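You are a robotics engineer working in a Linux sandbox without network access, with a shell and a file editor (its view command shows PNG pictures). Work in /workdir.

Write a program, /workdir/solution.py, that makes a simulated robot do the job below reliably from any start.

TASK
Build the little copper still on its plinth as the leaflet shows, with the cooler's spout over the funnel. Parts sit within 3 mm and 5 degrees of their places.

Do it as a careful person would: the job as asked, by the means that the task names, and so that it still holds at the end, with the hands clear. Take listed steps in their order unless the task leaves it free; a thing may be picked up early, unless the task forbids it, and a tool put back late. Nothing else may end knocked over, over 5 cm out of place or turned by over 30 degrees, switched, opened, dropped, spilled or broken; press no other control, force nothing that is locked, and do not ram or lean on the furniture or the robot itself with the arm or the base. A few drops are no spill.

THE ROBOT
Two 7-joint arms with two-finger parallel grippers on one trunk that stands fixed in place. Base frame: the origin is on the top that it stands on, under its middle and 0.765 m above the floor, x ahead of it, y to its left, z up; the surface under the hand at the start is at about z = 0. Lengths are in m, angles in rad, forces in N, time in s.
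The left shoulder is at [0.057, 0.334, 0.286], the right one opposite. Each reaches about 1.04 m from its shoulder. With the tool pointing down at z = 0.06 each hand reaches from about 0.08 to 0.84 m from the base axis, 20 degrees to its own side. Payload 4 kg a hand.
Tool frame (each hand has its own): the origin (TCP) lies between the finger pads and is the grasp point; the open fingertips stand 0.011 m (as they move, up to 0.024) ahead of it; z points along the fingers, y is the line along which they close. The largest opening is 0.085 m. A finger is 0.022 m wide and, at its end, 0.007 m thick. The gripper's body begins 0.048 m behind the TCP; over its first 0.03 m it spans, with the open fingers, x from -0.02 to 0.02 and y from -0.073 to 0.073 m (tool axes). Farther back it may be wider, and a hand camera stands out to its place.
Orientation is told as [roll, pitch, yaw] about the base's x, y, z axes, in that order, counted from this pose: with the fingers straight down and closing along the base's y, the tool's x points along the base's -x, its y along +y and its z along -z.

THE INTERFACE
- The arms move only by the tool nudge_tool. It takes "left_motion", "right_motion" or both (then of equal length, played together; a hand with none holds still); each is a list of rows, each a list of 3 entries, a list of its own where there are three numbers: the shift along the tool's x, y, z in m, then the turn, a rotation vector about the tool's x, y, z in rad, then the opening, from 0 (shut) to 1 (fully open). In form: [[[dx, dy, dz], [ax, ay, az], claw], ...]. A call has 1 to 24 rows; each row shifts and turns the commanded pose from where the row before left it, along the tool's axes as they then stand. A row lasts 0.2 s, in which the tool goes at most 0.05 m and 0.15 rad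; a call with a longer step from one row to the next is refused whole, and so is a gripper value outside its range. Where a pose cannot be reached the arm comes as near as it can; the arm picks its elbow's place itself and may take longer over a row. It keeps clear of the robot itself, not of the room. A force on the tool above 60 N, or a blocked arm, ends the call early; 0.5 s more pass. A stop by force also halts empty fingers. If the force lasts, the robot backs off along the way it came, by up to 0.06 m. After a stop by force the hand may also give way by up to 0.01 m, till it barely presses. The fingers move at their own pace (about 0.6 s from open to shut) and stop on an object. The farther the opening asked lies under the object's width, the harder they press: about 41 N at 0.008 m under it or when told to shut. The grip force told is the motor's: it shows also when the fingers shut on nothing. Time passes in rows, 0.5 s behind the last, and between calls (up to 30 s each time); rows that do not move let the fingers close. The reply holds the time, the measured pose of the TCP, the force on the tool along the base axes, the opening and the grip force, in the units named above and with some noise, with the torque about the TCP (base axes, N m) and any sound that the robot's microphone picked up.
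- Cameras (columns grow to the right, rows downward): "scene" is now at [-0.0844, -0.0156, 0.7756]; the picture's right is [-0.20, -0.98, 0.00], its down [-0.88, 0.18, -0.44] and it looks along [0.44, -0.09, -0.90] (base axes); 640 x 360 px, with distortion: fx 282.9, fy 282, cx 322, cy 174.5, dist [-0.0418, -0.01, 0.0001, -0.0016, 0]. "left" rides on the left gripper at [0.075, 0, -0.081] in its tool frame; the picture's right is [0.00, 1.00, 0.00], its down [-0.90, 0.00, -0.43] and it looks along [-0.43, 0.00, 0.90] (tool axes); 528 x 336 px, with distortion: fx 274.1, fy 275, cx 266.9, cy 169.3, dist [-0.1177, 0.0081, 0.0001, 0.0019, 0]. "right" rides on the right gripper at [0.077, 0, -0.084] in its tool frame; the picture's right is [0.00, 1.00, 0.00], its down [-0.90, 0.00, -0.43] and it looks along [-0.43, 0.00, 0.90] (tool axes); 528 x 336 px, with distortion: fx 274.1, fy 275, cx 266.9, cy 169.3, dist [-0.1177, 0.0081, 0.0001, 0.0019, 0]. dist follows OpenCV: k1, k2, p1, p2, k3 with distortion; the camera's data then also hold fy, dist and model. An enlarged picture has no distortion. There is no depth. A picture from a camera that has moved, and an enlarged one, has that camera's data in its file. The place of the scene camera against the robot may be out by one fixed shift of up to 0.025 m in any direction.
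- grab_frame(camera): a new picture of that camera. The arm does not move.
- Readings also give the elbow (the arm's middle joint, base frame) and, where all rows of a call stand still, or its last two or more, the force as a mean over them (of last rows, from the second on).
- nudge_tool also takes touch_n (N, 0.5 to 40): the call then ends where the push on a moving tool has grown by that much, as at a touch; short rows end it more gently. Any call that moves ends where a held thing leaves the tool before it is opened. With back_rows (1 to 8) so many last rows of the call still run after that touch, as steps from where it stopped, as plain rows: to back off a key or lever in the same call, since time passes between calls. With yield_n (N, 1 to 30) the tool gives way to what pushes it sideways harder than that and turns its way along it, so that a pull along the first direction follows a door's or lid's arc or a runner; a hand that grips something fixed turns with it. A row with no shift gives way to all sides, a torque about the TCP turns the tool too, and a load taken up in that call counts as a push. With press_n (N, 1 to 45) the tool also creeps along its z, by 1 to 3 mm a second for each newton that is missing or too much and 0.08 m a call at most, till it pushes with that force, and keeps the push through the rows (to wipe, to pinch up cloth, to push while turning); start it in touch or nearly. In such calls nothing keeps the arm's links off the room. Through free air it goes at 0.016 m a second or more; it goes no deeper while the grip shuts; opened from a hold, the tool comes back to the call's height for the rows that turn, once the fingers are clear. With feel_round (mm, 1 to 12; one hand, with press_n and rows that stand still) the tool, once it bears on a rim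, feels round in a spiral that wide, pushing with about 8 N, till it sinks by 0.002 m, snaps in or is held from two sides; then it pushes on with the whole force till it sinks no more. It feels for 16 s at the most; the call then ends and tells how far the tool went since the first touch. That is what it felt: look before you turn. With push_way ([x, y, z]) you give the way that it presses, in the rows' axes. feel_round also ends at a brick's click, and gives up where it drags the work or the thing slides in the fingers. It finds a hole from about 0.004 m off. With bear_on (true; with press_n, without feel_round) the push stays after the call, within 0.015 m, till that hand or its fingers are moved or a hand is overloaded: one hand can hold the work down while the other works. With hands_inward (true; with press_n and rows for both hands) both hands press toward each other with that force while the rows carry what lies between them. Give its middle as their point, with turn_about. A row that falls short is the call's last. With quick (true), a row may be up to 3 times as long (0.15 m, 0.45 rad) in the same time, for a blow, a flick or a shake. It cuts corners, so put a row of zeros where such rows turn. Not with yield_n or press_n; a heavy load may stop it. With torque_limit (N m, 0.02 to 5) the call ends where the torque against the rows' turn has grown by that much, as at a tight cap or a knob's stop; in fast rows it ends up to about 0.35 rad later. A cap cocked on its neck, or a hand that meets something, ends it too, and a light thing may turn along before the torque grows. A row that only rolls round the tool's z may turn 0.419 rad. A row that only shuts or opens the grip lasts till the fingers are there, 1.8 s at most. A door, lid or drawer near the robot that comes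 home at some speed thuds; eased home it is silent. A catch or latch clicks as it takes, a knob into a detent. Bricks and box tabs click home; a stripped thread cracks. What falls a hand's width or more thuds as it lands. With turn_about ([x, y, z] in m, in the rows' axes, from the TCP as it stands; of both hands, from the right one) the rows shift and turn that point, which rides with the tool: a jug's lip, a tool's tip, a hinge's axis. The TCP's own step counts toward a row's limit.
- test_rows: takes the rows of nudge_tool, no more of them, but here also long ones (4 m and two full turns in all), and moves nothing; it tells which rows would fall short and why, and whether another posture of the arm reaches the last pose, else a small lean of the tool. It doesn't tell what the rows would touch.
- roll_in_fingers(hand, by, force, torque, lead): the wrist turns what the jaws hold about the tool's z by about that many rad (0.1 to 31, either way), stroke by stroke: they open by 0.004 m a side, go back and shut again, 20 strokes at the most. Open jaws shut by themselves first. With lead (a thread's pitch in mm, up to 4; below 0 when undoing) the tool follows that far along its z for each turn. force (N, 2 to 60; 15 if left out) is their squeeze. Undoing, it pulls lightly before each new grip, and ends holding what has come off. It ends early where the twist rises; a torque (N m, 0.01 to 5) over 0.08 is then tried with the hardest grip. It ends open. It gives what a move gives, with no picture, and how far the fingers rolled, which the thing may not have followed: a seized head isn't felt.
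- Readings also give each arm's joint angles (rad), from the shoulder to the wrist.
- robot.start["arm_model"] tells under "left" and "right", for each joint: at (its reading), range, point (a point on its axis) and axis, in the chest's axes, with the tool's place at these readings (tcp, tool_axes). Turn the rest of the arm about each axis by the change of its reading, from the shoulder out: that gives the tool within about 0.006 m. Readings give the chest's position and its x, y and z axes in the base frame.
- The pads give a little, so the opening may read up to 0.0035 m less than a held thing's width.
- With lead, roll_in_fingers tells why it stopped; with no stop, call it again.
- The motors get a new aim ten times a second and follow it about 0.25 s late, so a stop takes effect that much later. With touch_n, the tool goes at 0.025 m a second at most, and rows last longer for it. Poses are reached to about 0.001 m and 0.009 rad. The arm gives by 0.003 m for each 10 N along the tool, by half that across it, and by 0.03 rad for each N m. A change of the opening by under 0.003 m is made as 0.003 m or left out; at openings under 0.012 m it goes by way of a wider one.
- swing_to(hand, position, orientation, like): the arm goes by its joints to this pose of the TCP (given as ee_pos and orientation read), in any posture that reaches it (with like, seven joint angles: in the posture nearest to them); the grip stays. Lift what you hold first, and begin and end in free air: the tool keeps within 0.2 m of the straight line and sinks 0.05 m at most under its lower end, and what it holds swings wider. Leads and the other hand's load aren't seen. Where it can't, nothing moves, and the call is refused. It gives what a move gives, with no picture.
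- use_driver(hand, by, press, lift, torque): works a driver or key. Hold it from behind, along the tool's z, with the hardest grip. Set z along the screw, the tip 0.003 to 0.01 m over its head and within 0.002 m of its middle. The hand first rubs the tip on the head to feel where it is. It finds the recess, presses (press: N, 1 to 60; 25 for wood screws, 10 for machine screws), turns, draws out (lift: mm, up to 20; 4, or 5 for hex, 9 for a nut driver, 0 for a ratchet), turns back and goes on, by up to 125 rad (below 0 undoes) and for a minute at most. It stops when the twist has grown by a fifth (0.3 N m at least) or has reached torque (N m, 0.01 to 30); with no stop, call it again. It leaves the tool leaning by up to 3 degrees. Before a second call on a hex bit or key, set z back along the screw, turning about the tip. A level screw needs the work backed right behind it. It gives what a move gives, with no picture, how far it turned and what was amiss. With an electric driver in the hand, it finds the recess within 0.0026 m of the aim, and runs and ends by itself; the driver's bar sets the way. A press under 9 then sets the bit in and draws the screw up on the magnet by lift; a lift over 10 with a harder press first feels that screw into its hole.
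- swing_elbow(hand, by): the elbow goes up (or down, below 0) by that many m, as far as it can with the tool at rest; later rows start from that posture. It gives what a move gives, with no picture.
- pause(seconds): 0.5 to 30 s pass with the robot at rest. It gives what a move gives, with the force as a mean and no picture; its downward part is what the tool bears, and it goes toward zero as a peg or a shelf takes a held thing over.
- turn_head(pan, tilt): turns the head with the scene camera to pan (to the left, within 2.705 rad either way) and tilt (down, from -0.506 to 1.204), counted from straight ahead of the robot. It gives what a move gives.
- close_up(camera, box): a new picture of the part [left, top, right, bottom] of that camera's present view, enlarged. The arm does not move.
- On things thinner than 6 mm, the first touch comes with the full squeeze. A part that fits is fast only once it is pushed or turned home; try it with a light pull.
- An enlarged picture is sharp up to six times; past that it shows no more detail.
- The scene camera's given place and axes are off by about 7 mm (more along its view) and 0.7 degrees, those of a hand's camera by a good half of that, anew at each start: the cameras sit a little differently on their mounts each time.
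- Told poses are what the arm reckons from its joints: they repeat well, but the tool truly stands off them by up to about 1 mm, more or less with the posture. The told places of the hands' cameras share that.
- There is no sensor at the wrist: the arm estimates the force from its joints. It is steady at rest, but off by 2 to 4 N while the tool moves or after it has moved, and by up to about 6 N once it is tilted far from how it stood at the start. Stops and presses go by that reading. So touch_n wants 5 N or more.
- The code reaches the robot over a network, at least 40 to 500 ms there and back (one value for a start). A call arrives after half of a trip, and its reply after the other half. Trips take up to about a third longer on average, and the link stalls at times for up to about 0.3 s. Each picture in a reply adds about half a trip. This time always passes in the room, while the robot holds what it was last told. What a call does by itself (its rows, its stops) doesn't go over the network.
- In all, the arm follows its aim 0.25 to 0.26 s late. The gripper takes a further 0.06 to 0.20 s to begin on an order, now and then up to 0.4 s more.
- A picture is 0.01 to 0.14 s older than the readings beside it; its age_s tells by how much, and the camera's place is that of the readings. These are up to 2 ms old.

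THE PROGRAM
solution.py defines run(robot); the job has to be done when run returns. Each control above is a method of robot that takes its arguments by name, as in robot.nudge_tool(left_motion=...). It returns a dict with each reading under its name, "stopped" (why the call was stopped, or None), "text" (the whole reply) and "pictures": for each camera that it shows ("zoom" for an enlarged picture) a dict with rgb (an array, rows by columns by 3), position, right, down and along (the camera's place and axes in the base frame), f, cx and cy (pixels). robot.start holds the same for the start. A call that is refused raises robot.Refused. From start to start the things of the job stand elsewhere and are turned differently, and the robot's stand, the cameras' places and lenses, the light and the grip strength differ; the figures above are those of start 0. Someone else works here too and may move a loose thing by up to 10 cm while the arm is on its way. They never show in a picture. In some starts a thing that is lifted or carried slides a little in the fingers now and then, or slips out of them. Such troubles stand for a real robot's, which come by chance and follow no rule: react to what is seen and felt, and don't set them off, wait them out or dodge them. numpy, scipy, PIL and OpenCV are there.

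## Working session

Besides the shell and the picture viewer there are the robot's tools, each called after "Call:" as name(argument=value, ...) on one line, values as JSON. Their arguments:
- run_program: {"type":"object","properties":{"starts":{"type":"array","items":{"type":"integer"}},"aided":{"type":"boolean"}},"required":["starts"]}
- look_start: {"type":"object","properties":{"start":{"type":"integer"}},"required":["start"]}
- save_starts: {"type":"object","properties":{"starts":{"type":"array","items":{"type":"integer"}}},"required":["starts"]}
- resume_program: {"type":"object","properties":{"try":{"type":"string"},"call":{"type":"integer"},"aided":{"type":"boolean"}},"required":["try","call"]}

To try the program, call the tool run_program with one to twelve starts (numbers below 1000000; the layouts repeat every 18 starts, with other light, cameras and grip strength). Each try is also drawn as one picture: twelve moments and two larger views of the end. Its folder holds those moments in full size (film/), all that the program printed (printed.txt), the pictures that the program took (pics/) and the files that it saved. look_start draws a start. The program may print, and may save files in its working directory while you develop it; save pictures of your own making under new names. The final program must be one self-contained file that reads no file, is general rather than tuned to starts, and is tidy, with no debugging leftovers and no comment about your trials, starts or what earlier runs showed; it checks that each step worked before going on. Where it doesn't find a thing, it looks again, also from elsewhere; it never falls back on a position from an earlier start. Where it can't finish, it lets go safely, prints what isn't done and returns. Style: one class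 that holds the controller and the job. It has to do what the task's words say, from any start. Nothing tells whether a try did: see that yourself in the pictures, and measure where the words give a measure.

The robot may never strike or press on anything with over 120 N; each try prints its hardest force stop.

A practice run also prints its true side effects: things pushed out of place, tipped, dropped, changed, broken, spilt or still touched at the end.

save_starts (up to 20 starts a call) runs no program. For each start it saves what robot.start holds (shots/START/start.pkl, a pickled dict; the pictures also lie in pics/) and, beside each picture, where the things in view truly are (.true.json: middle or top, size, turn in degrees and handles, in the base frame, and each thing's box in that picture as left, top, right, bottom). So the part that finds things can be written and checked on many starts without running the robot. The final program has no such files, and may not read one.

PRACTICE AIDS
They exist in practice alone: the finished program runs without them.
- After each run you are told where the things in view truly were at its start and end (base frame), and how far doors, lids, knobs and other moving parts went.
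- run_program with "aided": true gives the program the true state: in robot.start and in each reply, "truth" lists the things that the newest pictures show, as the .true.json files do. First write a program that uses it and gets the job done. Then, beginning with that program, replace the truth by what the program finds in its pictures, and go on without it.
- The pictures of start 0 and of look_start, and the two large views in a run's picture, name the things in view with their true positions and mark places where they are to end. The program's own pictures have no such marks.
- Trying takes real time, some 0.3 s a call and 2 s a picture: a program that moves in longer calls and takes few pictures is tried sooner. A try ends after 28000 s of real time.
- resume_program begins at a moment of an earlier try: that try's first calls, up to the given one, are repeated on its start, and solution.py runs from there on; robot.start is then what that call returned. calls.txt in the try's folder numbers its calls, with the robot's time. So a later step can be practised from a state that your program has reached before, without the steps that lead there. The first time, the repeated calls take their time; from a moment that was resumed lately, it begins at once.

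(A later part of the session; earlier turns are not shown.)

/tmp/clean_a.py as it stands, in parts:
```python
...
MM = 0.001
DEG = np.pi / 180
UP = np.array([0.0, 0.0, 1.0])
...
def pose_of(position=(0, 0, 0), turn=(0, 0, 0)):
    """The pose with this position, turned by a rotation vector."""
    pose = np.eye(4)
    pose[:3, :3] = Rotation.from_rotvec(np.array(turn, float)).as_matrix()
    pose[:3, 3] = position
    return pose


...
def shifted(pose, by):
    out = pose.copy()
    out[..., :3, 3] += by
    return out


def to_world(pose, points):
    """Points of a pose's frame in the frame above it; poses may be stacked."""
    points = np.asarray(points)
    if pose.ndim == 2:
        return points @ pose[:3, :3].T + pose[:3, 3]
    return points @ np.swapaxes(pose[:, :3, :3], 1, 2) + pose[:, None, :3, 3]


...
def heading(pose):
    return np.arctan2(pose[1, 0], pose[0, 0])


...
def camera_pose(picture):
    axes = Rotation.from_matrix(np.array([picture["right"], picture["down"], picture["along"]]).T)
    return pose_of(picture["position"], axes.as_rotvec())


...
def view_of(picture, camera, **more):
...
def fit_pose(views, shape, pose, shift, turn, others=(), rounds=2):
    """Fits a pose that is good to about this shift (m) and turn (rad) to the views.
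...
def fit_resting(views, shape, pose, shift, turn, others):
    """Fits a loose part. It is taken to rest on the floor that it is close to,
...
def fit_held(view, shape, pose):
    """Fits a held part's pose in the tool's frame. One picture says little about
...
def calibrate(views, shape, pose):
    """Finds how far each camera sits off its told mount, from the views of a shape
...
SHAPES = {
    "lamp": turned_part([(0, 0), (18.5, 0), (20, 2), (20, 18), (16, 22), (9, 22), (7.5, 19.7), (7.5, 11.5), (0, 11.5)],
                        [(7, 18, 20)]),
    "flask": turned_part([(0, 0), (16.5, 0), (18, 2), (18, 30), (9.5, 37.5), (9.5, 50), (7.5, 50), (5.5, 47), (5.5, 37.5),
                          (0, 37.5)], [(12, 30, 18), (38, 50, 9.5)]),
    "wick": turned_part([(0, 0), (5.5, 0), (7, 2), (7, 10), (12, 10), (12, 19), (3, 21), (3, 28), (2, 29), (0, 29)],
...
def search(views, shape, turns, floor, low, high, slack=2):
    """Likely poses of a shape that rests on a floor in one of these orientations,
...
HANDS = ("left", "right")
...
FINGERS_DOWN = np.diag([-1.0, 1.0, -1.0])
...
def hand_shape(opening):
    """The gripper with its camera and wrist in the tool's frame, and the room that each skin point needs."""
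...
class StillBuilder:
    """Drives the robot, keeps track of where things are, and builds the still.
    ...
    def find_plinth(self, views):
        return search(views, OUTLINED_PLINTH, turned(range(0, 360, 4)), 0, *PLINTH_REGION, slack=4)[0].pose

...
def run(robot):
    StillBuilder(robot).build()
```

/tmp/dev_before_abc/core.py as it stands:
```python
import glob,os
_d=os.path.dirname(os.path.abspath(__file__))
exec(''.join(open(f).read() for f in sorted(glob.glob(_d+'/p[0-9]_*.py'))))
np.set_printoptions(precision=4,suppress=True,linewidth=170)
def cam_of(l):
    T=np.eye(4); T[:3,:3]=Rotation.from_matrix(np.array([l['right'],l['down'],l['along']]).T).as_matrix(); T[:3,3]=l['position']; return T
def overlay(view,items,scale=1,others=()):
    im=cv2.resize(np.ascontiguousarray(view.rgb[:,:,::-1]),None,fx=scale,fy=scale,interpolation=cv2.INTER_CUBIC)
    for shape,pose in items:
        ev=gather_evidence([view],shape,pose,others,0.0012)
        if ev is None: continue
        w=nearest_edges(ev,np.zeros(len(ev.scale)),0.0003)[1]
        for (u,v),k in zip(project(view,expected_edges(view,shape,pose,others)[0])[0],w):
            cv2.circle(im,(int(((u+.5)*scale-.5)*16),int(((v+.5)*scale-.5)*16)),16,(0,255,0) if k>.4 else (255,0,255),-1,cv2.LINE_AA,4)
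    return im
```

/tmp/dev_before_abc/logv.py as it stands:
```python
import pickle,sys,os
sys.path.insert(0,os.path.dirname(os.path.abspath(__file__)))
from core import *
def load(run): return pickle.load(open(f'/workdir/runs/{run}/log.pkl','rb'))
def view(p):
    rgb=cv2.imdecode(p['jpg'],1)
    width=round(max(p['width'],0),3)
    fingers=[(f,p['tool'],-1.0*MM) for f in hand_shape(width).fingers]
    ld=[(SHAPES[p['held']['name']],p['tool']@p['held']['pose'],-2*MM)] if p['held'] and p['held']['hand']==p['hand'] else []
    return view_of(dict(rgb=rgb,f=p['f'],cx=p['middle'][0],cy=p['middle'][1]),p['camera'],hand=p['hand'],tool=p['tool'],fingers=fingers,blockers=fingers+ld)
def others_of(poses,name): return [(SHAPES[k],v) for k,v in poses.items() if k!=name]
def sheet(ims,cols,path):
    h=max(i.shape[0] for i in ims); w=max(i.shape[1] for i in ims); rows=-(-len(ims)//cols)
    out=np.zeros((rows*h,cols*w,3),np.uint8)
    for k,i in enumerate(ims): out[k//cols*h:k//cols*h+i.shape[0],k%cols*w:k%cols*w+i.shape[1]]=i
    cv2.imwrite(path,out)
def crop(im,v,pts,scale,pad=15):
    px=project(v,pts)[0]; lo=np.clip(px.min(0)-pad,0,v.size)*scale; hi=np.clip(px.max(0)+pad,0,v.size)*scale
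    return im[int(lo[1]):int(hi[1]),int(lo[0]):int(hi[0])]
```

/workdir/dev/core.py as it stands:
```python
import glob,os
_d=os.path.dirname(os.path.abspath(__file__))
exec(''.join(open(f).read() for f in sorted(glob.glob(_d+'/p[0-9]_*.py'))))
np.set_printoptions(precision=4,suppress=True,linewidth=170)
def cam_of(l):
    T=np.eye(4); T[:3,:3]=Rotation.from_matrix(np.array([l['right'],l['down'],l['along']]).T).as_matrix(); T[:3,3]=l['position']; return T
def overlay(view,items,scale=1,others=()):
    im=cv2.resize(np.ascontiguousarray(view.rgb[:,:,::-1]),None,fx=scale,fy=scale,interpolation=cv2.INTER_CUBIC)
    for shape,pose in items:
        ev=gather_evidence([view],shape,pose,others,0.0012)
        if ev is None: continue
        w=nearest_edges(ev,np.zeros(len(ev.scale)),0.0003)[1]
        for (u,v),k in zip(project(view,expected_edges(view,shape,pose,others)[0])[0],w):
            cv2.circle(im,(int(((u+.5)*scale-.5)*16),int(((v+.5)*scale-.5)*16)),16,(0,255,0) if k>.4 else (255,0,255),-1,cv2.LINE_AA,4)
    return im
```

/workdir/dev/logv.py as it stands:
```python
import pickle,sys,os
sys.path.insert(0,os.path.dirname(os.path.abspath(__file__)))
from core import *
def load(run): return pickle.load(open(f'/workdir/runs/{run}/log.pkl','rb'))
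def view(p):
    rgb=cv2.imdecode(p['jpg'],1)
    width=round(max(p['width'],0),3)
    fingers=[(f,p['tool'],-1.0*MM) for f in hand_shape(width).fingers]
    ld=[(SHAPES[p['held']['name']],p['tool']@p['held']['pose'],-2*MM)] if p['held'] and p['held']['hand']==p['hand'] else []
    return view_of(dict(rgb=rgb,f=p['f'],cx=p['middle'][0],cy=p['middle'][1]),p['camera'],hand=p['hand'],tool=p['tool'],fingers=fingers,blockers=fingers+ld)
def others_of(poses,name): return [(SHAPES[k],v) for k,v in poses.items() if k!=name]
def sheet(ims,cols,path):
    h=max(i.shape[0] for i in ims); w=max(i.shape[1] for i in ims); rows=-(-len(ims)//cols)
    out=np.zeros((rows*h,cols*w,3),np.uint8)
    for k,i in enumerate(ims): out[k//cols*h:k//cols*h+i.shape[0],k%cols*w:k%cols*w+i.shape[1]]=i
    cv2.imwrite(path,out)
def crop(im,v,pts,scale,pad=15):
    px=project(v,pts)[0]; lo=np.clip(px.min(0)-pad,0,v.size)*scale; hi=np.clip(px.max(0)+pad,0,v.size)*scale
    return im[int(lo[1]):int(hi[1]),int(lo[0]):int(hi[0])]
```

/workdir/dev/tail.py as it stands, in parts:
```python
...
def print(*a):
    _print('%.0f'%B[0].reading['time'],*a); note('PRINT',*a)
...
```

```bash
cd /workdir && export OMP_NUM_THREADS=1 OPENBLAS_NUM_THREADS=1 && cat > dev/cleanv.py <<'E'
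"""Views of a run of the clean build, from its pics folder and shots/START/start.pkl."""
import sys,json,glob; sys.path.insert(0,'/workdir/dev')
from logv import *
from types import SimpleNamespace as NS
class Run:
    def __init__(s,run):
        s.dir=f'/workdir/runs/{run}/pics/'; start=pickle.load(open(f"/workdir/shots/{run.split('start')[1]}/start.pkl",'rb'))
        s.b=StillBuilder(NS(start=start)); s.told=s.b.told_mount; s.mount=dict(s.told)
        s.ids=sorted(int(f.split('/')[-1].split('_')[0]) for f in glob.glob(s.dir+'*_zoom.png'))
        hands=['left']*7+['right']*10+['left']*3
        views=[s.view(k,h,0.085) for k,h in zip(s.ids,hands)]
        c,s.plinth,s.trust=calibrate(views,SHAPES['plinth'],s.b.find_plinth(views[:14]))
        s.mount={h:s.told[h]@c[h] for h in HANDS}; s.survey=views
    def view(s,k,hand,width,held=None):
        p=json.load(open(s.dir+'%03d_zoom.json'%k)); p['rgb']=np.ascontiguousarray(cv2.imread(s.dir+'%03d_zoom.png'%k)[:,:,::-1])
        tool=camera_pose(p)@np.linalg.inv(s.told[hand])
        fingers=[(f,tool,-1.0*MM) for f in hand_shape(width).fingers]
        return view_of(p,tool@s.mount[hand],hand=hand,tool=tool,fingers=fingers,blockers=fingers+([(held[0],tool@held[1],-2*MM)] if held else []))
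E
cat > /tmp/p1.py <<'E'
import sys; sys.path.insert(0,'/workdir/dev')
from cleanv import *
R=Run('029_start65'); print(R.trust,R.plinth[:3,3],heading(R.plinth)/DEG)
R.b=None; R.survey=None; pickle.dump(vars(R),open('/tmp/r65.pkl','wb'))
for k in (760,761,764,770,774,776,784,786,794,796,804,806,815,817,824,827,834,837,845,847):
    v=R.view(k,'right',0.011); print(k,v.tool[:3,3]*1000,Rotation.from_matrix(v.tool[:3,:3]@FINGERS_DOWN).as_euler('xyz',degrees=True))
E
python /tmp/p1.py
```

```text
9.522789990809196 [ 0.302   0.0011 -0.    ] 71.42013756393364
760 [ 411.9689 -260.9898  170.561 ] [ 0.2341  6.0623 90.8333]
761 [ 411.956  -260.9824  170.4667] [ 0.251   6.0576 90.8231]
764 [ 412.8949 -265.8086  130.5482] [ 0.0437  6.0726 91.1316]
770 [ 412.3749 -269.6175  160.1419] [ 0.0549  6.0779 91.1347]
774 [270.4908 -30.4765 302.5896] [  -1.4606    5.5574 -109.7209]
776 [285.2943   8.3456 302.5134] [  -1.6833    5.9637 -109.7275]
784 [270.0553 -28.0752 302.3099] [  -1.9714    5.3927 -109.0431]
786 [282.9639   9.6582 302.6183] [  -1.6411    6.1267 -108.5296]
794 [269.2797 -27.9516 302.6445] [  -2.0188    5.8668 -108.5533]
796 [282.9703   9.4088 302.3817] [  -1.6765    5.8221 -108.5202]
804 [270.1057 -28.6524 302.1548] [  -1.8149    6.1869 -108.572 ]
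806 [283.1704   9.2622 302.3913] [  -1.7651    5.8173 -109.0355]
815 [269.1956 -28.228  302.3623] [  -1.8131    6.1804 -109.1239]
817 [283.1221   8.6782 302.551 ] [  -1.8187    6.1903 -109.0976]
824 [284.3853   9.5016 303.3356] [  -1.703     5.7779 -108.6328]
827 [ 413.4029 -268.044   142.7901] [-1.9592  6.2475 90.5681]
834 [ 412.48   -270.1294  143.2965] [-2.0719  6.1623 90.0497]
837 [ 409.789  -269.06    143.2743] [-2.0744  6.1813 90.0453]
845 [ 409.9249 -268.3104  143.3687] [-2.0904  5.7658 89.7831]
847 [ 409.9489 -268.6412  143.9582] [-2.1884  5.2793 89.7189]
```

```bash
cd /workdir && export OMP_NUM_THREADS=1 OPENBLAS_NUM_THREADS=1 && cat > /tmp/p2.py <<'E'
import sys; sys.path.insert(0,'/workdir/dev')
from cleanv import *
R=Run.__new__(Run); vars(R).update(pickle.load(open('/tmp/r65.pkl','rb')))
S=SHAPES['pipe']
P0=pose_of((0.413,-0.271,0.008),UP*-89*DEG)
P=fit_resting([R.view(761,'right',0.027)],S,P0,2*MM,0.06,[]).pose
f=fit_resting([R.view(764,'right',0.027)],S,P,2*MM,0.06,[]); P=f.pose
print('stand',f.support,P[:3,3]*1000,Rotation.from_matrix(P[:3,:3]).as_euler('xyz',degrees=True))
v=R.view(770,'right',0.011)
pick=shifted(v.tool,-UP*0.06); pick[2,3]=P[2,3]+0.0763+0.008
H=np.linalg.inv(pick)@P
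def show(H): 
    return 'low %s high %s rot %s'%(np.round(to_world(H,[0.07,0,0.0])*1000,1),np.round(to_world(H,[-0.07,0,0.052])*1000,1),np.round(Rotation.from_matrix(H[:3,:3]@np.linalg.inv(H0[:3,:3])).as_rotvec()/DEG,1))
for dz in np.arange(-12,13,3):
    H0=H; f=fit_pose([v],S,v.tool@np.linalg.inv(shifted(pick,UP*dz*MM))@P,0.5*MM,0.005); print(dz,round(f.support,2),f.count)
E
python /tmp/p2.py; grep -h "PLAN pipe" runs/028*/log.txt; grep -A9 "PLAN pipe" runs/028_start61/log.txt | cut -c1-150; grep -A22 "PLAN pipe" runs/028_start61/log.txt | tail -12| cut -c1-100
```

```text
stand 0.4348367116057827 [ 413.6589 -272.7118    7.9986] [ -0.0007  -0.001  -88.9328]
-12 0.39 174
-9 0.41 178
-6 0.44 183
-3 0.42 188
0 0.37 195
3 0.4 173
6 0.41 175
9 0.37 209
12 0.38 221
 813.8 c440 PLAN pipe right cost 0.2 w 11 open 27 lean 6>6 goal [297.11  48.06 169.25] real 1145
 877.1 c469 PLAN pipe right cost 0.2 w 11 open 27 lean 6>6 goal [ 297.14 -101.2   169.24] real 1220
2050.4 c809 PLAN pipe right cost 0.2 w 11 open 27 lean 6>6 goal [300.12  16.47 169.29] real 3475
 705.5 c433 PLAN pipe right cost 0.2 w 11 open 27 lean 6>6 goal [ 297.96 -100.21  169.24] real 1046
 705.5 c433 PLAN pipe right cost 0.2 w 11 open 27 lean 6>6 goal [ 297.96 -100.21  169.24] real 1046
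 739.0 c434   move r 18  ok z 168.4 err [-0.21 -0.15  0.04] [0.07 2.21 1.73] F [ 1.1 -1.2  1. ] w 27.5/0 q [-0.9, 0.7, -1.3, 2.0, 0.8, 1.2, 0.7]
 739.9 c435   move r 2  ok z 168.5 err [-0.08  0.04  0.12] [0.04 1.54 0.21] F [ 1.1 -1.2  1. ] w 27.5/0 q [-0.9, 0.7, -1.3, 2.0, 0.8, 1.2, 0.7]
 739.9 c436   look r #118 f 212 rerr [-0.59 -0.94 -0.38  2.81  0.01 -0.54]
 739.9 c436  unmoved 
 739.9 c437   look r #119 f 492 rerr [-0.6  -0.94 -0.38  2.81  0.01 -0.59]
 739.9 c437  loose pipe sup 0.58 n 300 [0.6  0.21 0.  ] [ 0.01 -0.   -0.11] tilt 0.0 
 741.1 c438   move r 1  ok z 158.4 err [-0.34  0.31 -0.03] [-1.04  1.9   2.74] F [ 1.3 -1.6  1.3] w 27.5/0 q [-0.8, 0.7, -1.3, 2.0, 0.9, 1.2, 0.7]
 742.9 c439   move r 1 touch ok z 129.4 err [0.02 0.28 0.16] [-1.04  1.9   2.74] F [ 0.5 -1.4  3.3] w 27.5/0 q [-0.8, 0.8, -1.2, 2.0, 0.9, 1.1, 0.6]
 742.9 c440   look r #120 f 431 rerr [-0.36 -1.26 -0.26  2.61  1.24 -1.03]
 744.8 c441   move r 2 touch ok z 108.5 err [ 0.13 -0.1  -0.23] [-0.83  0.67 -3.94] F [ 0.5 -0.3  0.
 746.1 c442   move r 1 touch ok z 98.5 err [ 0.65 -0.36 -0.28] [-0.87 -1.32 -3.73] F [-0.8 -0.9  1. 
 747.7 c443   move r 2  ok z 98.4 err [ 0.26 -0.04 -0.21] [-0.61 -0.92 -2.61] F [-0.7 -0.8  1. ] w 1
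 749.0 c444   move r 1  ok z 115.4 err [-0.35 -0.66  0.62] [-0.83  0.67 -1.94] F [ 2.7 -0.8  0.7] w 
 750.2 c445   move r 1  ok z 159.7 err [-0.35 -0.16  0.92] [-0.87 -1.32 -3.73] F [-0.9 -1.2 -0.3] w 
 750.2 c446   look r #121 f 375 rerr [-0.7  -1.36 -0.07  1.51 -0.49 -0.63]
 750.2 c446  held pipe sup 0.66 n 192 [ 0.03  0.05 -0.06] [-0.04 -0.   -0.33] 
 753.9 c447   move r 14  ok z 293.0 err [-0.3  -0.06 -0.  ] [ 0.17 -1.53  3.18] F [ 1.6 -0.6 -0.1] w
 755.1 c448   move r 1  ok z 292.4 err [ 0.23 -0.68 -0.17] [-1.03 -0.21  3.74] F [ 1.6 -1.7  0.7] w 
 755.1 c449   look r #122 f 260 rerr [-0.2  -1.5  -0.16  2.9  -0.19 -1.57]
 756.7 c450   move r 1  ok z 292.3 err [-0.08 -0.13 -0.29] [ 1.57 -0.66 -4.32] F [ 2.4 -2.  -0.1] w 
 756.7 c451   look r #123 f 266 rerr [-0.65 -1.49 -0.14  1.96  0.65 -0.82]
```

```bash
cd /workdir && export OMP_NUM_THREADS=1 OPENBLAS_NUM_THREADS=1 && cat > /tmp/p3.py <<'E'
exec(open('/tmp/p2.py').read().split("for dz in")[0])
# pick pose: lifted = pick + 60 mm up
pick=shifted(v.tool,-UP*0.0609)
H=np.linalg.inv(pick)@P; H0=H.copy(); print('nominal',H[:3,3]*1000,show(H)); H[1,3]=0
H0=H.copy(); ims=[]
for k in (770,776,786,796,806,817,824,827,834,837,845,847):
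    v=R.view(k,'right',0.011)
    to=np.linalg.inv(v.tool); vv=Record(**{**vars(v),'camera':to@v.camera,'blockers':[(o,to@w,d) for o,w,d in v.fingers]})
    a=fit_pose([vv],S,H,np.array([1.2,0.6,0.8])*MM,[0.01,0.025,0.01]); b=fit_pose([vv],S,H,np.array([4,1,6])*MM,[0.03,0.15,0.06],rounds=3)
    f=fit_held(v,S,H)
    print(k,'tight %.2f'%a.support,show(a.pose),'| slid %.2f'%b.support,show(b.pose),'| ->',f.support==b.support)
    if k in (770,776,824):
        for Q in (None,H0,f.pose):
            im=overlay(v,[] if Q is None else [(S,v.tool@Q)],3); ims.append(im[:,im.shape[1]//2-100:im.shape[1]//2+100])
    H=f.pose
sheet(ims,9,'/tmp/v1.png')
E
python /tmp/p3.py
```

```text
stand 0.4348367116057827 [ 413.6589 -272.7118    7.9986] [ -0.0007  -0.001  -88.9328]
nominal [-6.5593 -1.3098 91.0594] low [63.  -1.2 98.5] high [-70.7  -1.3  31.9] rot [-0.  0. -0.]
770 tight 0.44 low [62.9 -0.6 98.5] high [-70.8  -0.3  31.9] rot [-0.1 -0.  -0.2] | slid 0.56 low [ 62.1   0.8 101.6] high [-70.6   0.6  33. ] rot [-2.3 -0.9 -1.1] | -> False
776 tight 0.49 low [63.2 -0.6 98.1] high [-70.7  -0.1  32. ] rot [-0.2  0.2 -0.4] | slid 0.53 low [74.7 -0.6 85.9] high [-67.5   0.4  40.1] rot [-0.4  8.6 -0.6] | -> False
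786 tight 0.42 low [63.4 -1.1 98. ] high [-70.7   0.   32.1] rot [-0.1  0.3 -0.6] | slid 0.56 low [73.3 -0.6 83.3] high [-69.5   0.1  39.8] rot [-0.4  9.5 -0.5] | -> False
796 tight 0.47 low [63.6 -1.4 97.9] high [-70.6   0.1  32.3] rot [-0.   0.4 -0.7] | slid 0.52 low [76.4 -0.3 86.4] high [-65.6   0.3  40.2] rot [-0.8  8.4 -0.6] | -> False
806 tight 0.46 low [63.8 -1.5 97.8] high [-70.5   0.1  32.6] rot [ 0.   0.6 -0.7] | slid 0.59 low [73.7 -0.4 84.3] high [-67.8   0.   36.5] rot [-0.6  7.8 -0.5] | -> False
817 tight 0.46 low [63.7 -1.5 97.8] high [-70.6   0.1  32.6] rot [-0.   0.6 -0.7] | slid 0.57 low [73.6 -0.1 85.7] high [-67.8   0.2  37.7] rot [-0.9  7.7 -0.6] | -> False
824 tight 0.43 low [64.3 -1.4 97.4] high [-70.3   0.2  32.8] rot [ 0.1  0.8 -0.7] | slid 0.56 low [73.6 -0.3 84.5] high [-67.9   0.2  36.6] rot [-0.6  7.8 -0.5] | -> False
827 tight 0.45 low [64.3 -1.5 97.6] high [-70.4  -0.7  33.1] rot [-0.4  0.8 -0.6] | slid 0.55 low [62.7  0.3 95.5] high [-72.1  -2.1  31.1] rot [-1.3  0.9  0.3] | -> False
834 tight 0.50 low [64.4 -1.2 97.5] high [-70.3  -0.8  33.1] rot [-0.6  0.9 -0.5] | slid 0.55 low [61.5  0.5 97.7] high [-69.4  -1.5  26. ] rot [-1.6 -2.3 -0. ] | -> False
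837 tight 0.41 low [63.7 -0.2 97.9] high [-70.7  -1.4  32.7] rot [-0.9  0.6  0. ] | slid 0.52 low [62.2  0.6 97.7] high [-71.   -2.1  30.3] rot [-1.6 -0.4  0.3] | -> False
845 tight 0.50 low [63.2 -0.5 98. ] high [-70.8  -1.3  32.2] rot [-1.   0.3 -0.2] | slid 0.56 low [62.9 -0.1 97.8] high [-69.9  -0.3  29.5] rot [-1.6 -0.8 -0.8] | -> False
847 tight 0.51 low [63.1 -0.4 98.1] high [-70.8  -1.1  31.9] rot [-1.1  0.2 -0.3] | slid 0.58 low [63.9  0.2 96.5] high [-69.7  -0.4  29.8] rot [-1.9 -0.1 -0.7] | -> False
```

View /tmp/v1.png

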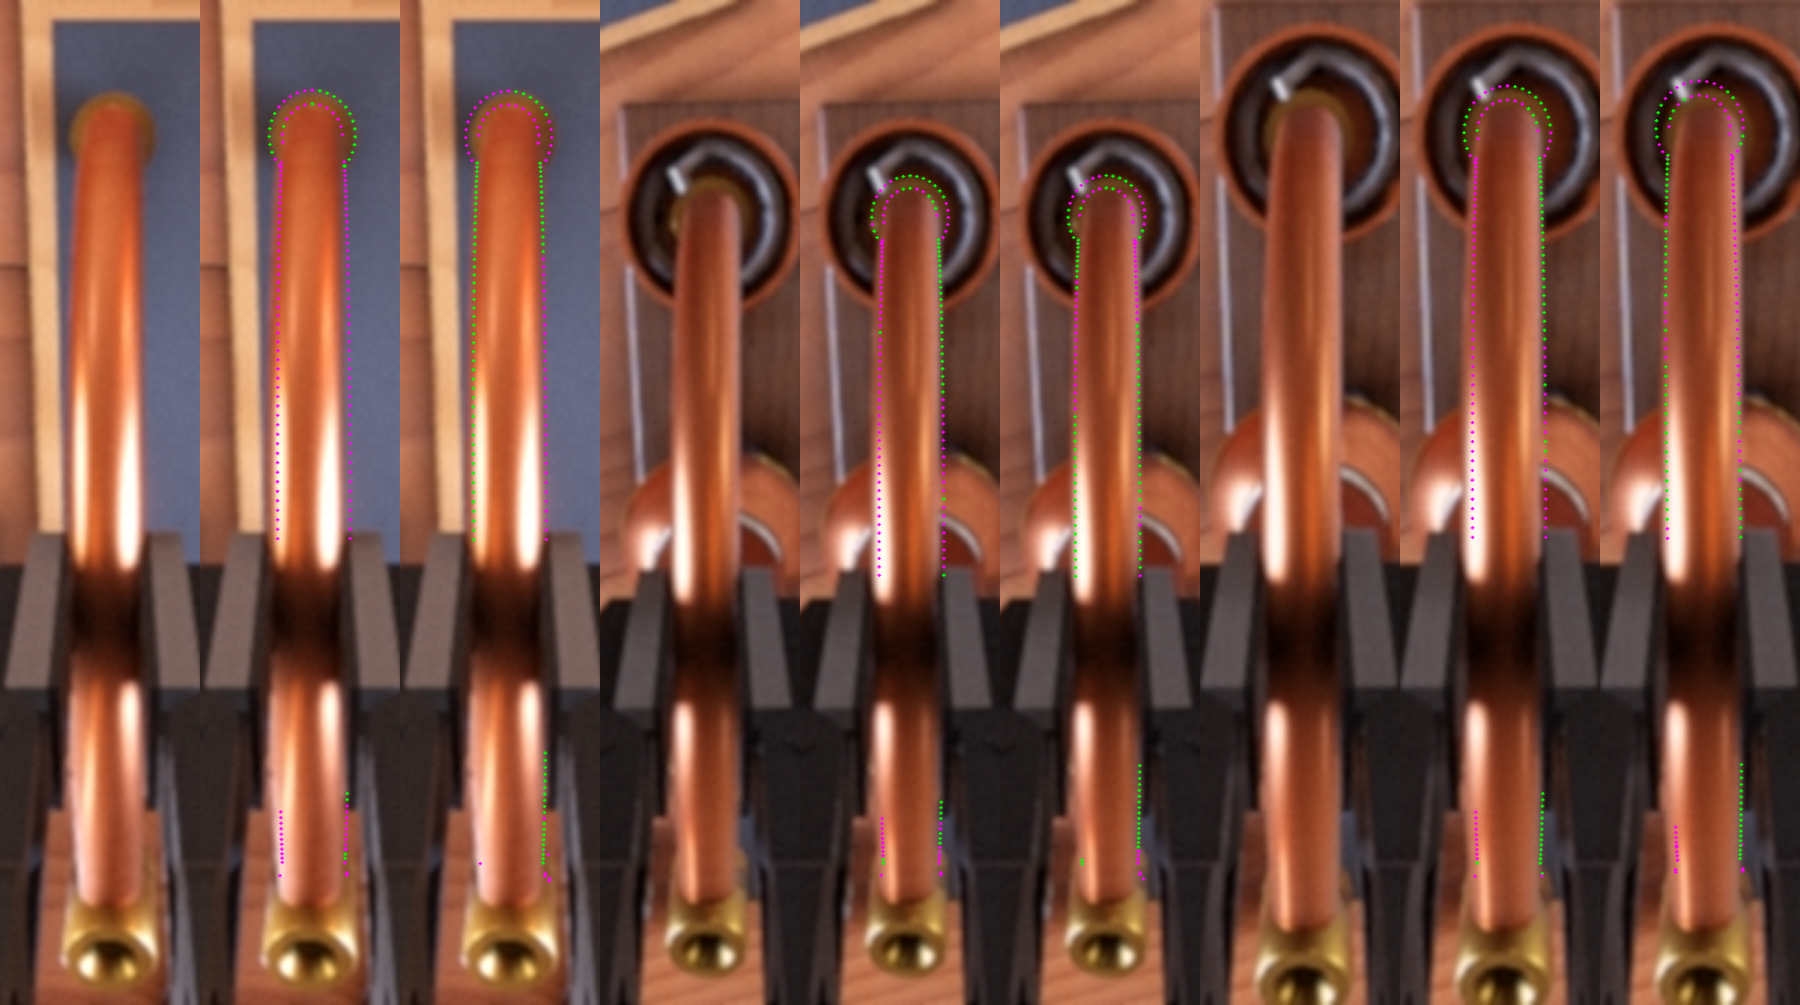

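```bash
cd /workdir && cat dev/slides.py; python - <<'E'
import glob,re,numpy as np
for f in sorted(glob.glob('/workdir/runs/0[12]*/log.txt')):
    L=open(f).read().splitlines()
    for i,l in enumerate(L):
        m=re.search(r' held (\w+) sup ([\d.]+) n (\d+) \[(.*?)\] \[(.*?)\](.*)',l)
        if m:
            d=np.array(m[4].split(),float); r=np.array(m[5].split(),float)
            if np.linalg.norm(d)>1.6 or np.linalg.norm(r)>2.5:
                nxt=next((x for x in L[i:i+60] if 'LOWER' in x or 'PRINT' in x),'')
                a=re.search(r'above (\S+)',nxt)
                print(f.split('/')[-2],l[:6],m[1],m[2],m[3],d.round(1),r.round(1),'->',a[1] if a else nxt[12:70])
E
```

```text
import sys; sys.path.insert(0,'/workdir/dev')
from logv import *
np.set_printoptions(precision=1)
# true motion of held parts in the tool frame (from truth centre), to see how they slide
for run in sys.argv[1:]:
    L=load(run); last=None
    for i,p in enumerate(L['pics']):
        h=p['held']
        if not h: last=None; continue
        t=p['truth'].get(h['name'])
        if not t or p['hand']!=h['hand']: continue
        c=to_local(p['tool'],np.array(t['centre']))*1000
        if last is None: last=(to_world(h['pose'],SHAPES[h['name']].centre)*1000,'first')
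        if np.linalg.norm(c-last[0])>2.2: print(run,i,h['name'],last[1],'tool-frame shift',c-last[0],'down in tool',-p['tool'][2,:3],'tilt',t['tilt'])
        last=(c,'')
012_start0  295.3 wick 0.78 107 [ 1.1 -0.9  0.7] [-0.  -0.4 -0. ] -> -0.5
013_start0  187.8 lamp 0.80 253 [ 1.3 -1.1  0.8] [-0. -0. -0.] -> -0.6
013_start0  662.2 coil 0.64 595 [ 1.4 -1.4  0.7] [ 0.5 -1.1 -0.1] -> -0.8
013_start0  806.5 head 0.79 197 [ 0.7 -1.4  0.2] [ 0.4 -0.3  0. ] -> -1.2
013_start10  283.7 funnel 0.75 149 [ 1.3 -0.9  0.7] [-0.1 -0.9 -0. ] -> -0.5
014_start1  390.0 pedestal 0.70 522 [-1.6 -0.9 -0.4] [ 0.5  0.  -0.3] -> 0.8
014_start1  789.3 pipe 0.64 215 [ 1.9 -0.5 -4.9] [-0.6  0.2 -0.3] -> 2.7
014_start11  169.8 lamp 0.84 250 [-1.5 -0.1 -0.7] [-0.1  0.1  0. ] -> 0.3
014_start11  562.3 boiler 0.81 460 [ 0.7 -0.   4.2] [-0.   0.1 -0. ] -> 1.2
014_start11  614.1 tub 0.75 400 [-2.4  0.  -0.3] [-0.  -0.1  0. ] -> 0.7
014_start11  845.0 column 0.84 392 [-1.4 -0.5 -0.6] [-0.1 -0.  -0. ] -> -0.4
014_start11  921.0 head 0.81 191 [-1.8  0.  -0.8] [ 0.1 -0.5  0. ] -> 0.2
014_start11  958.9 pipe 0.70 213 [ 0.1  1.4 -1.8] [-2.3  2.  -1. ] -> 2.8
014_start11  968.1 pipe 0.62 193 [ 0.6  0.5 -3. ] [ 0.2 -0.6 -0.1] -> 2.8
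014_start11 1018.9 pipe 0.56 220 [0.  1.  2.7] [-1.6  0.7 -0.3] -> -3.9
014_start12 1693.0 wick 0.89 123 [-1.5  0.1 -0.8] [ 0.  -0.3  0. ] -> 0.7
014_start12 1926.9 wick 0.88 118 [-0.   0.1  3.1] [ 0.  -1.6 -0. ] -> 0.3
014_start12 2681.5 wick 0.91 121 [-1.4 -0.  -0.8] [-0.1 -0.3 -0. ] -> 0.5
014_start12 3280.6 wick 0.92 123 [-1.3  0.  -1. ] [ 0.  -0.1  0. ] -> -0.2
014_start2  179.3 lamp 0.85 232 [-1.2 -1.6 -0.7] [ 0.1  0.2 -0. ] -> 0.4
014_start2  256.2 wick 0.77 103 [ 0.4 -1.6  0.1] [-0.1 -0.1 -0. ] -> 0.1
014_start2  391.0 pedestal 0.71 516 [-0.7 -1.8 -0.3] [ 0.6 -0.2 -0.2] -> 0.4
014_start2  486.5 tub 0.69 396 [ 0.  -1.6 -0.1] [-0.1 -0.4 -0. ] -> 0.1
014_start2  590.7 coil 0.56 572 [-0.7 -1.6 -0.6] [ 0.3 -0.4 -0.1] -> -0.8
014_start2  715.0 head 0.82 199 [-1.  -1.7 -0.4] [ 0.  -0.7  0. ] -> -0.1
014_start5  185.0 lamp 0.82 252 [ 1.2 -1.3  0.6] [-0.1 -0.2 -0. ] -> -0.6
014_start5  293.2 wick 0.76 107 [ 1.  -1.2  0.6] [-0.  -0.2 -0. ] -> -0.2
018_start12  180.9 lamp 0.78 252 [-1.5 -0.1 -0.6] [-0.   0.2  0. ] -> 0.2
018_start12  308.2 wick 0.82 128 [-3.1 -0.2  1.4] [0.1 1.1 0.2] -> PRINT the right hand finds no free way
018_start12  425.2 wick 0.84 128 [-1.1  0.1  1.6] [0.2 0.6 0.2] -> 0.6
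018_start12  544.2 wick 0.87 122 [-3.5  0.   0.6] [-0.5 -0.8 -1.2] -> PRINT the right hand finds no free way
018_start4  646.1 seal 0.85 365 [1.4 0.4 0.7] [ 0.1  0.2 -0. ] -> -1.0
018_start4  716.3 coil 0.60 612 [ 1.9 -0.2  0.4] [ 0.4  1.5 -0.1] -> -1.1
018_start4  992.6 thermometer 0.83 89 [-0.7  0.2  1.4] [-0.3  0.8  0.3] -> -1.7
018_start5  193.2 lamp 0.82 253 [ 1.5 -1.4  0.7] [-0.1 -0.2 -0. ] -> 0.6
018_start5  229.5 flask 0.79 217 [ 0.8 -1.5  0.4] [-0.1 -0.   0. ] -> -0.4
018_start5  266.3 wick 0.77 107 [ 1.  -1.3  0.5] [-0.1 -0.4 -0. ] -> -0.6
018_start5  309.9 funnel 0.75 167 [-0.7 -1.6  1.6] [-0.1  0.2 -1.3] -> PRINT the right hand finds no free way
018_start9  632.1 tub 0.68 439 [-2.6 -0.8 -0.9] [-0.  -0.2 -0. ] -> 0.6
018_start9  872.2 head 0.83 196 [-1.9 -0.7 -0.8] [ 0.  -0.3 -0. ] -> 0.1
019_start16  527.0 tub 0.72 401 [2.2 0.  5.5] [-0.2 -1.8  0.1] -> -0.2
019_start17  304.2 wick 0.76 97 [-2.8  0.3  0.9] [-0.7 -0.6 -0. ] -> -0.5
019_start17  458.5 pedestal 0.83 507 [-1.7 -0.6 -1. ] [ 0.6  0.7 -0. ] -> 0.7
019_start17  592.6 tub 0.74 397 [-2.3  0.1 -0.1] [-0.  0.  0.] -> 0.3
019_start17 1461.5 pipe 0.58 199 [-2.   0.1 -0.7] [ 0.   1.9 -0.4] -> 35.5
019_start17 1470.5 pipe 0.58 220 [-4.5  0.3 -0.4] [ 0.5 -4.3 -0.1] -> 35.5
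019_start17 1495.2 pipe 0.59 183 [-2.3 -0.3  0. ] [ 0.5 -5.2 -0.2] -> 0.5
019_start3  632.1 seal 0.89 367 [-1.2 -0.5 -0.9] [-0.3  0.2 -0. ] -> -0.2
020_start12  215.0 flask 0.71 194 [-1.5 -0.1 -0.7] [ 0.  0. -0.] -> 0.7
020_start14  394.5 wick 0.82 99 [2.1 0.5 1.1] [ 0.  -0.4  0. ] -> -0.8
020_start14  450.7 funnel 0.63 148 [ 1.8  0.7 -0.3] [ 1.9 -0.7  0.1] -> 0.4
020_start14  579.1 boiler 0.75 458 [1.6 1.1 0.6] [ 0.2 -0.1  0. ] -> -0.4
020_start14  658.0 tub 0.74 405 [1.8 0.4 1. ] [ 0.1  0.1 -0. ] -> -0.6
020_start14  793.8 coil 0.60 585 [2.3 0.7 0.6] [-0.  -0.2  0. ] -> -1.5
020_start14  864.9 column 0.80 388 [1.3 0.8 0.8] [ 0. -0. -0.] -> -1.2
020_start14  945.9 head 0.80 211 [2.2 0.3 0.9] [ 0.1 -0.5 -0. ] -> -1.3
020_start15  539.9 boiler 0.72 475 [ 1.2 -0.   2.9] [ 0.1 -0.1  0. ] -> 1.3
020_start15  734.8 coil 0.62 594 [ 1.5 -0.8  0.5] [ 0.1  1.3 -0. ] -> -1.4
020_start5  321.1 lamp 0.82 252 [ 0.9 -1.4  0.5] [-0.1 -0.2 -0. ] -> -0.3
020_start5  357.9 flask 0.77 218 [ 0.8 -1.5  0.4] [-0.1 -0.2  0. ] -> -0.5
020_start5  395.3 wick 0.77 107 [ 0.8 -1.4  0.4] [-0.1 -0.4 -0. ] -> -0.6
020_start5  437.7 funnel 0.71 169 [-0.9 -1.4  1.8] [-0.   0.  -0.4] -> -0.5
020_start5  574.7 pedestal 0.87 285 [ 1.2 -0.2  2.7] [0.  5.2 0.2] -> 0.8
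020_start5  688.2 tub 0.71 434 [-0.8 -1.4 -0.5] [-0.  -0.6 -0. ] -> 1.2
020_start5  817.6 coil 0.59 621 [ 1.6 -0.7  0.2] [-0.1 -1.   0. ] -> -2.0
020_start5 1090.9 head 0.79 196 [ 0.9 -1.8  0.3] [ 0.5 -0.6  0. ] -> 0.9
020_start7  725.9 head 0.81 191 [ 1.6 -0.5  0.7] [ 0.2 -0.6  0. ] -> -1.0
020_start8  352.2 funnel 0.78 150 [1.1 1.2 0.5] [ 0.2 -0.9  0. ] -> -0.2
020_start8  430.4 pedestal 0.75 512 [1.4 1.  0.4] [ 0.2 -0.3  0. ] -> -0.2
020_start8  467.0 boiler 0.78 449 [0.8 1.4 0.1] [-0.1 -0.4 -0. ] -> 0.4
020_start8  539.4 tub 0.81 388 [ 1.6 -0.5  0.5] [-0.4 -0.2 -0. ] -> -0.2
021_start0  479.7 wick 0.78 107 [ 1.1 -1.   0.6] [-0.  -0.3 -0. ] -> -0.6
021_start0  521.8 funnel 0.78 181 [ 1.6 -1.1 -1. ] [-0.  -0.1  0.1] -> -0.1
021_start0 1327.3 coil 0.61 624 [ 1.9 -1.4  0.5] [ 0.1  1.3 -0. ] -> -1.5
021_start0 1628.6 head 0.80 199 [ 1.1 -1.2  0.5] [ 0.5 -0.4  0. ] -> PRINT the head slipped out of the fingers
021_start0 2011.3 pipe 0.68 110 [1.2 0.4 2.5] [-0.8  0.9  1.2] -> 0.0
021_start1  612.2 pedestal 0.74 518 [-1.4 -0.8 -0.6] [ 0.3 -0.  -0.1] -> 0.8
021_start1  845.1 coil 0.60 596 [-1.3 -1.4 -0.7] [ 0.6 -0.2 -0.2] -> PRINT the coil slipped out of the fingers
021_start1 1115.3 head 0.77 200 [-1.1 -1.1 -0.5] [ 0.4 -0.3  0. ] -> -0.1
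021_start1 1290.1 pipe 0.69 234 [-1.8  0.2 -0.6] [-1.1 -0.7 -0.1] -> 0.6
021_start1 1453.7 thermometer 0.70 48 [-3.2  0.6  8.2] [0.3 3.2 0.8] -> 36.7
021_start1 1470.9 thermometer 0.81 72 [-1.3  0.2 -1.2] [-0.1 -2.3 -0.2] -> 36.4
021_start11  825.1 pedestal 0.78 529 [-1.6 -0.2 -0.5] [ 0. -0. -0.] -> PRINT the pedestal slipped out of the fingers
021_start11 1924.9 column 0.81 391 [-0.3 -0.   5.4] [-0.  -0.2 -0. ] -> -1.5
021_start2  341.2 lamp 0.81 207 [-1.  -1.4 -0.3] [-0.1  0.1  0. ] -> 0.7
021_start2  556.9 pedestal 0.72 517 [-1.2 -1.3 -0.4] [-0.  -0.1  0. ] -> PRINT the pedestal slipped out of the fingers
021_start2  697.6 pedestal 0.84 285 [-2.1 -1.1  0.6] [-0.5 -0.1 -0.5] -> 1.2
021_start2  819.5 tub 0.76 396 [-0.8 -1.7 -0.5] [ 0.1 -0.  -0. ] -> 0.2
021_start2  955.0 coil 0.59 601 [-0.6 -1.7 -0.4] [ 0.1  0.2 -0. ] -> 0.2
021_start2 1216.8 head 0.81 199 [-0.6 -1.6 -0.3] [-0.1 -0.3 -0. ] -> -0.2
021_start2 1632.1 pipe 0.73 238 [-0.1  0.  -0.8] [ 1.4  0.8 -2.2] -> -0.5
021_start8  684.1 stove 0.81 351 [1.3 1.  0.4] [-0.1  0.   0. ] -> 1.8
021_start8  725.5 pedestal 0.74 512 [1.2 1.1 0.4] [-0.1 -0.3 -0. ] -> 0.2
021_start8 1073.5 basket 0.80 274 [1.2 1.3 0.4] [ 0.1 -0.4  0. ] -> -0.7
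021_start8 1381.4 pipe 0.67 209 [1.  0.2 9.1] [-0.8  0.7  0.5] -> 2.2
021_start8 1761.7 thermometer 0.69 112 [-0.   1.2  2.2] [ 0.2  4.  -0.6] -> -0.9
022_start0  226.3 lamp 0.80 247 [ 1.5 -1.1  0.8] [-0.  -0.2 -0. ] -> RINT the lamp slipped out of the fingers
022_start0  483.2 wick 0.79 108 [ 1.1 -1.   0.6] [-0.  -0.3 -0. ] -> -0.8
022_start0  770.6 pedestal 0.78 493 [ 1.3 -1.2  0.5] [ 0.2  0.2 -0. ] -> -0.1
022_start0 1042.3 coil 0.59 620 [ 1.2 -1.3  0.6] [ 0.1 -0.  -0. ] -> PRINT the coil slipped out of the fingers
022_start0 1206.2 coil 0.64 478 [ 1.6 -1.   0.6] [-0.  -0.5  0. ] -> -1.1
022_start1  789.0 pedestal 0.75 522 [-1.6 -1.4 -0.3] [ 0.4 -0.  -0.2] -> 1.4
022_start1  898.4 tub 0.74 266 [-1.4 -0.9 -0.7] [ 0.2 -0.3 -0. ] -> 1.0
022_start1 1031.7 coil 0.60 602 [-1.5 -1.  -0.7] [ 0.   1.2 -0. ] -> PRINT the coil slipped out of the fingers
022_start1 1167.6 coil 0.56 593 [-1.5 -1.3 -0.5] [ 0.2 -0.5 -0.1] -> 0.7
022_start1 1287.9 head 0.79 199 [-1.2 -1.1 -0.6] [ 0.3 -0.4  0. ] -> PRINT the head slipped out of the fingers
022_start1 2173.6 pipe 0.55 250 [ 3.3  0.5 -4.6] [-0.9 -1.  -1.9] -> -0.6
022_start12  574.2 wick 0.79 129 [-1.5 -0.2 -0.8] [-0.2  0.5 -0. ] -> 0.8
022_start12 1109.2 tub 0.67 397 [ 0.   0.1 11.6] [-0.3  1.3  0. ] -> -0.5
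022_start12 1716.2 head 0.79 185 [-1.6  0.1 -0.6] [ 0.  -0.5  0. ] -> -0.1
022_start14  401.0 lamp 0.88 210 [1.9 0.4 1.2] [-0.1 -0.1  0. ] -> -0.5
022_start14  684.3 wick 0.76 99 [2.1 0.5 1.1] [ 0.1 -0.2  0. ] -> -0.6
022_start14  883.2 funnel 0.61 156 [1.5 0.8 0.9] [ 0.2 -0.   0. ] -> -0.0
022_start14 1017.1 boiler 0.76 452 [1.4 0.8 0.5] [ 0.1 -0.1  0. ] -> -0.3
022_start14 1088.8 tub 0.73 405 [1.9 0.4 0.9] [-0.   0.1  0. ] -> PRINT the tub slipped out of the fingers
022_start14 1237.2 tub 0.73 403 [2.3 0.6 1.2] [-0.1 -0.1 -0. ] -> -0.3
022_start14 1380.5 coil 0.57 583 [2.2 0.8 0.8] [-0.  -0.5  0. ] -> -0.5
022_start14 1676.0 head 0.81 190 [1.7 0.8 0.7] [-0.3 -0.5 -0. ] -> -1.4
022_start14 1929.8 pipe 0.46 274 [4.1 2.  6.2] [0.6 5.9 4.2] -> -4.6
022_start14 2001.8 pipe 0.52 122 [2.  0.5 2.7] [-0.5  0.   1.5] -> -1.1
022_start3  508.2 stove 0.80 313 [ 6.6 -0.2 12.6] [ 0.4 -0.4 -0.8] -> 0.4
022_start3 1128.6 head 0.81 207 [-1.6 -0.2 -0.6] [ 0.   0.4 -0. ] -> 0.5
022_start9  622.1 boiler 0.74 458 [ 1.7 -0.   5.5] [-0.1  2.4  0. ] -> 0.2
022_start9  993.6 coil 0.63 572 [-2.1 -1.  -0.9] [ 0.3  0.7 -0.1] -> PRINT the coil slipped out of the fingers
022_start9 1135.5 coil 0.61 585 [-1.6 -1.  -0.6] [ 0.   1.2 -0. ] -> 0.5
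022_start9 1272.4 head 0.83 197 [-1.5 -0.9 -0.7] [ 0.3 -0.3  0. ] -> 0.2
022_start9 1333.7 pipe 0.63 214 [-1.3 -0.2  5.9] [-0.7 -3.8 -0.8] -> 4.1
022_start9 1380.4 thermometer 0.80 91 [-1.6 -0.8  1.6] [-0.1 -0.   0.2] -> PRINT the thermometer slipped out of the fingers
023_start18  216.3 lamp 0.82 247 [-1.5  1.   3.2] [ 0.  -0.2  0. ] -> -0.3
023_start18  888.5 head 0.80 199 [-0.6  1.5 -0.3] [-0.3 -0.6 -0. ] -> -0.8
023_start19  642.2 coil 0.64 574 [-1.4 -0.8 -0.6] [ 0.3  1.5 -0.1] -> 0.4
023_start20  306.0 funnel 0.79 153 [ 0.3  0.1 -4.2] [ 0.2 -0.2  0. ] -> 0.3
023_start20  763.4 coil 0.60 593 [-1.3  1.  -0.5] [-0.3  1.6  0.1] -> 0.4
023_start21 1008.0 head 0.79 216 [1.3 1.3 0.5] [ 0.1  0.3 -0. ] -> -1.0
023_start22  844.1 flask 0.80 247 [-2.2 -0.2  2.2] [0.  0.3 0.2] -> -1.6
023_start22 1044.1 stove 0.88 272 [-1.7 -0.2 -0.8] [ 0.1 -0.  -0. ] -> 0.9
023_start22 1089.4 pedestal 0.67 527 [-1.8  0.2 -0.5] [-0.1  0.1  0. ] -> 1.2
023_start22 1214.5 tub 0.81 363 [-1.6 -0.2 -0.8] [ 0.  0. -0.] -> 1.0
023_start22 1652.4 coil 0.57 581 [-2.3  0.  -0.9] [ 0.1  1.2 -0. ] -> 1.2
024_start24  398.8 pedestal 0.59 508 [ 1.6 -0.3  0.9] [ 0.4 -1.2 -0.2] -> -0.1
024_start24  438.7 boiler 0.76 467 [ 0.3 -0.   4.4] [ 0.1  0.6 -0. ] -> 0.5
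024_start26  272.3 wick 0.74 101 [-1.4 -0.6 -0.8] [-0. -0. -0.] -> 0.5
024_start26  277.8 wick 0.84 101 [-0.3 -0.1  2.8] [ 0.1 -0.5  0. ] -> 0.5
024_start26  842.8 coil 0.57 568 [-1.4 -0.7 -0.4] [ 0.1 -0.6 -0. ] -> 0.5
024_start26  963.2 head 0.79 184 [-1.6 -1.  -0.8] [ 0.3 -0.6  0. ] -> 0.1
024_start26 1061.1 thermometer 0.77 88 [-0.8 -0.2  4.6] [ 0.   0.3 -0. ] -> -1.6
024_start27  274.4 funnel 0.89 143 [-3.7  0.7  5.9] [0.4 0.3 1. ] -> -4.6
024_start27  571.9 coil 0.58 597 [1.4 1.  0.6] [-0.4 -0.1  0.1] -> -1.8
024_start27  809.1 thermometer 0.82 87 [-1.2  0.2  2. ] [-0.   0.5  0. ] -> -2.1
024_start29  178.6 lamp 0.84 257 [1.4 0.2 1. ] [ 0.  -0.1  0. ] -> -1.0
024_start29  409.9 pedestal 0.77 527 [1.4 0.4 0.7] [ 0.  -0.1 -0. ] -> -0.8
027_start52  229.5 flask 0.73 204 [ 1.5 -0.   4.4] [-0.   0.1  0. ] -> 0.3
027_start52 1035.0 thermometer 0.69 83 [-0.8  0.3  2. ] [ 0.   0.9 -0. ] -> -2.8
```

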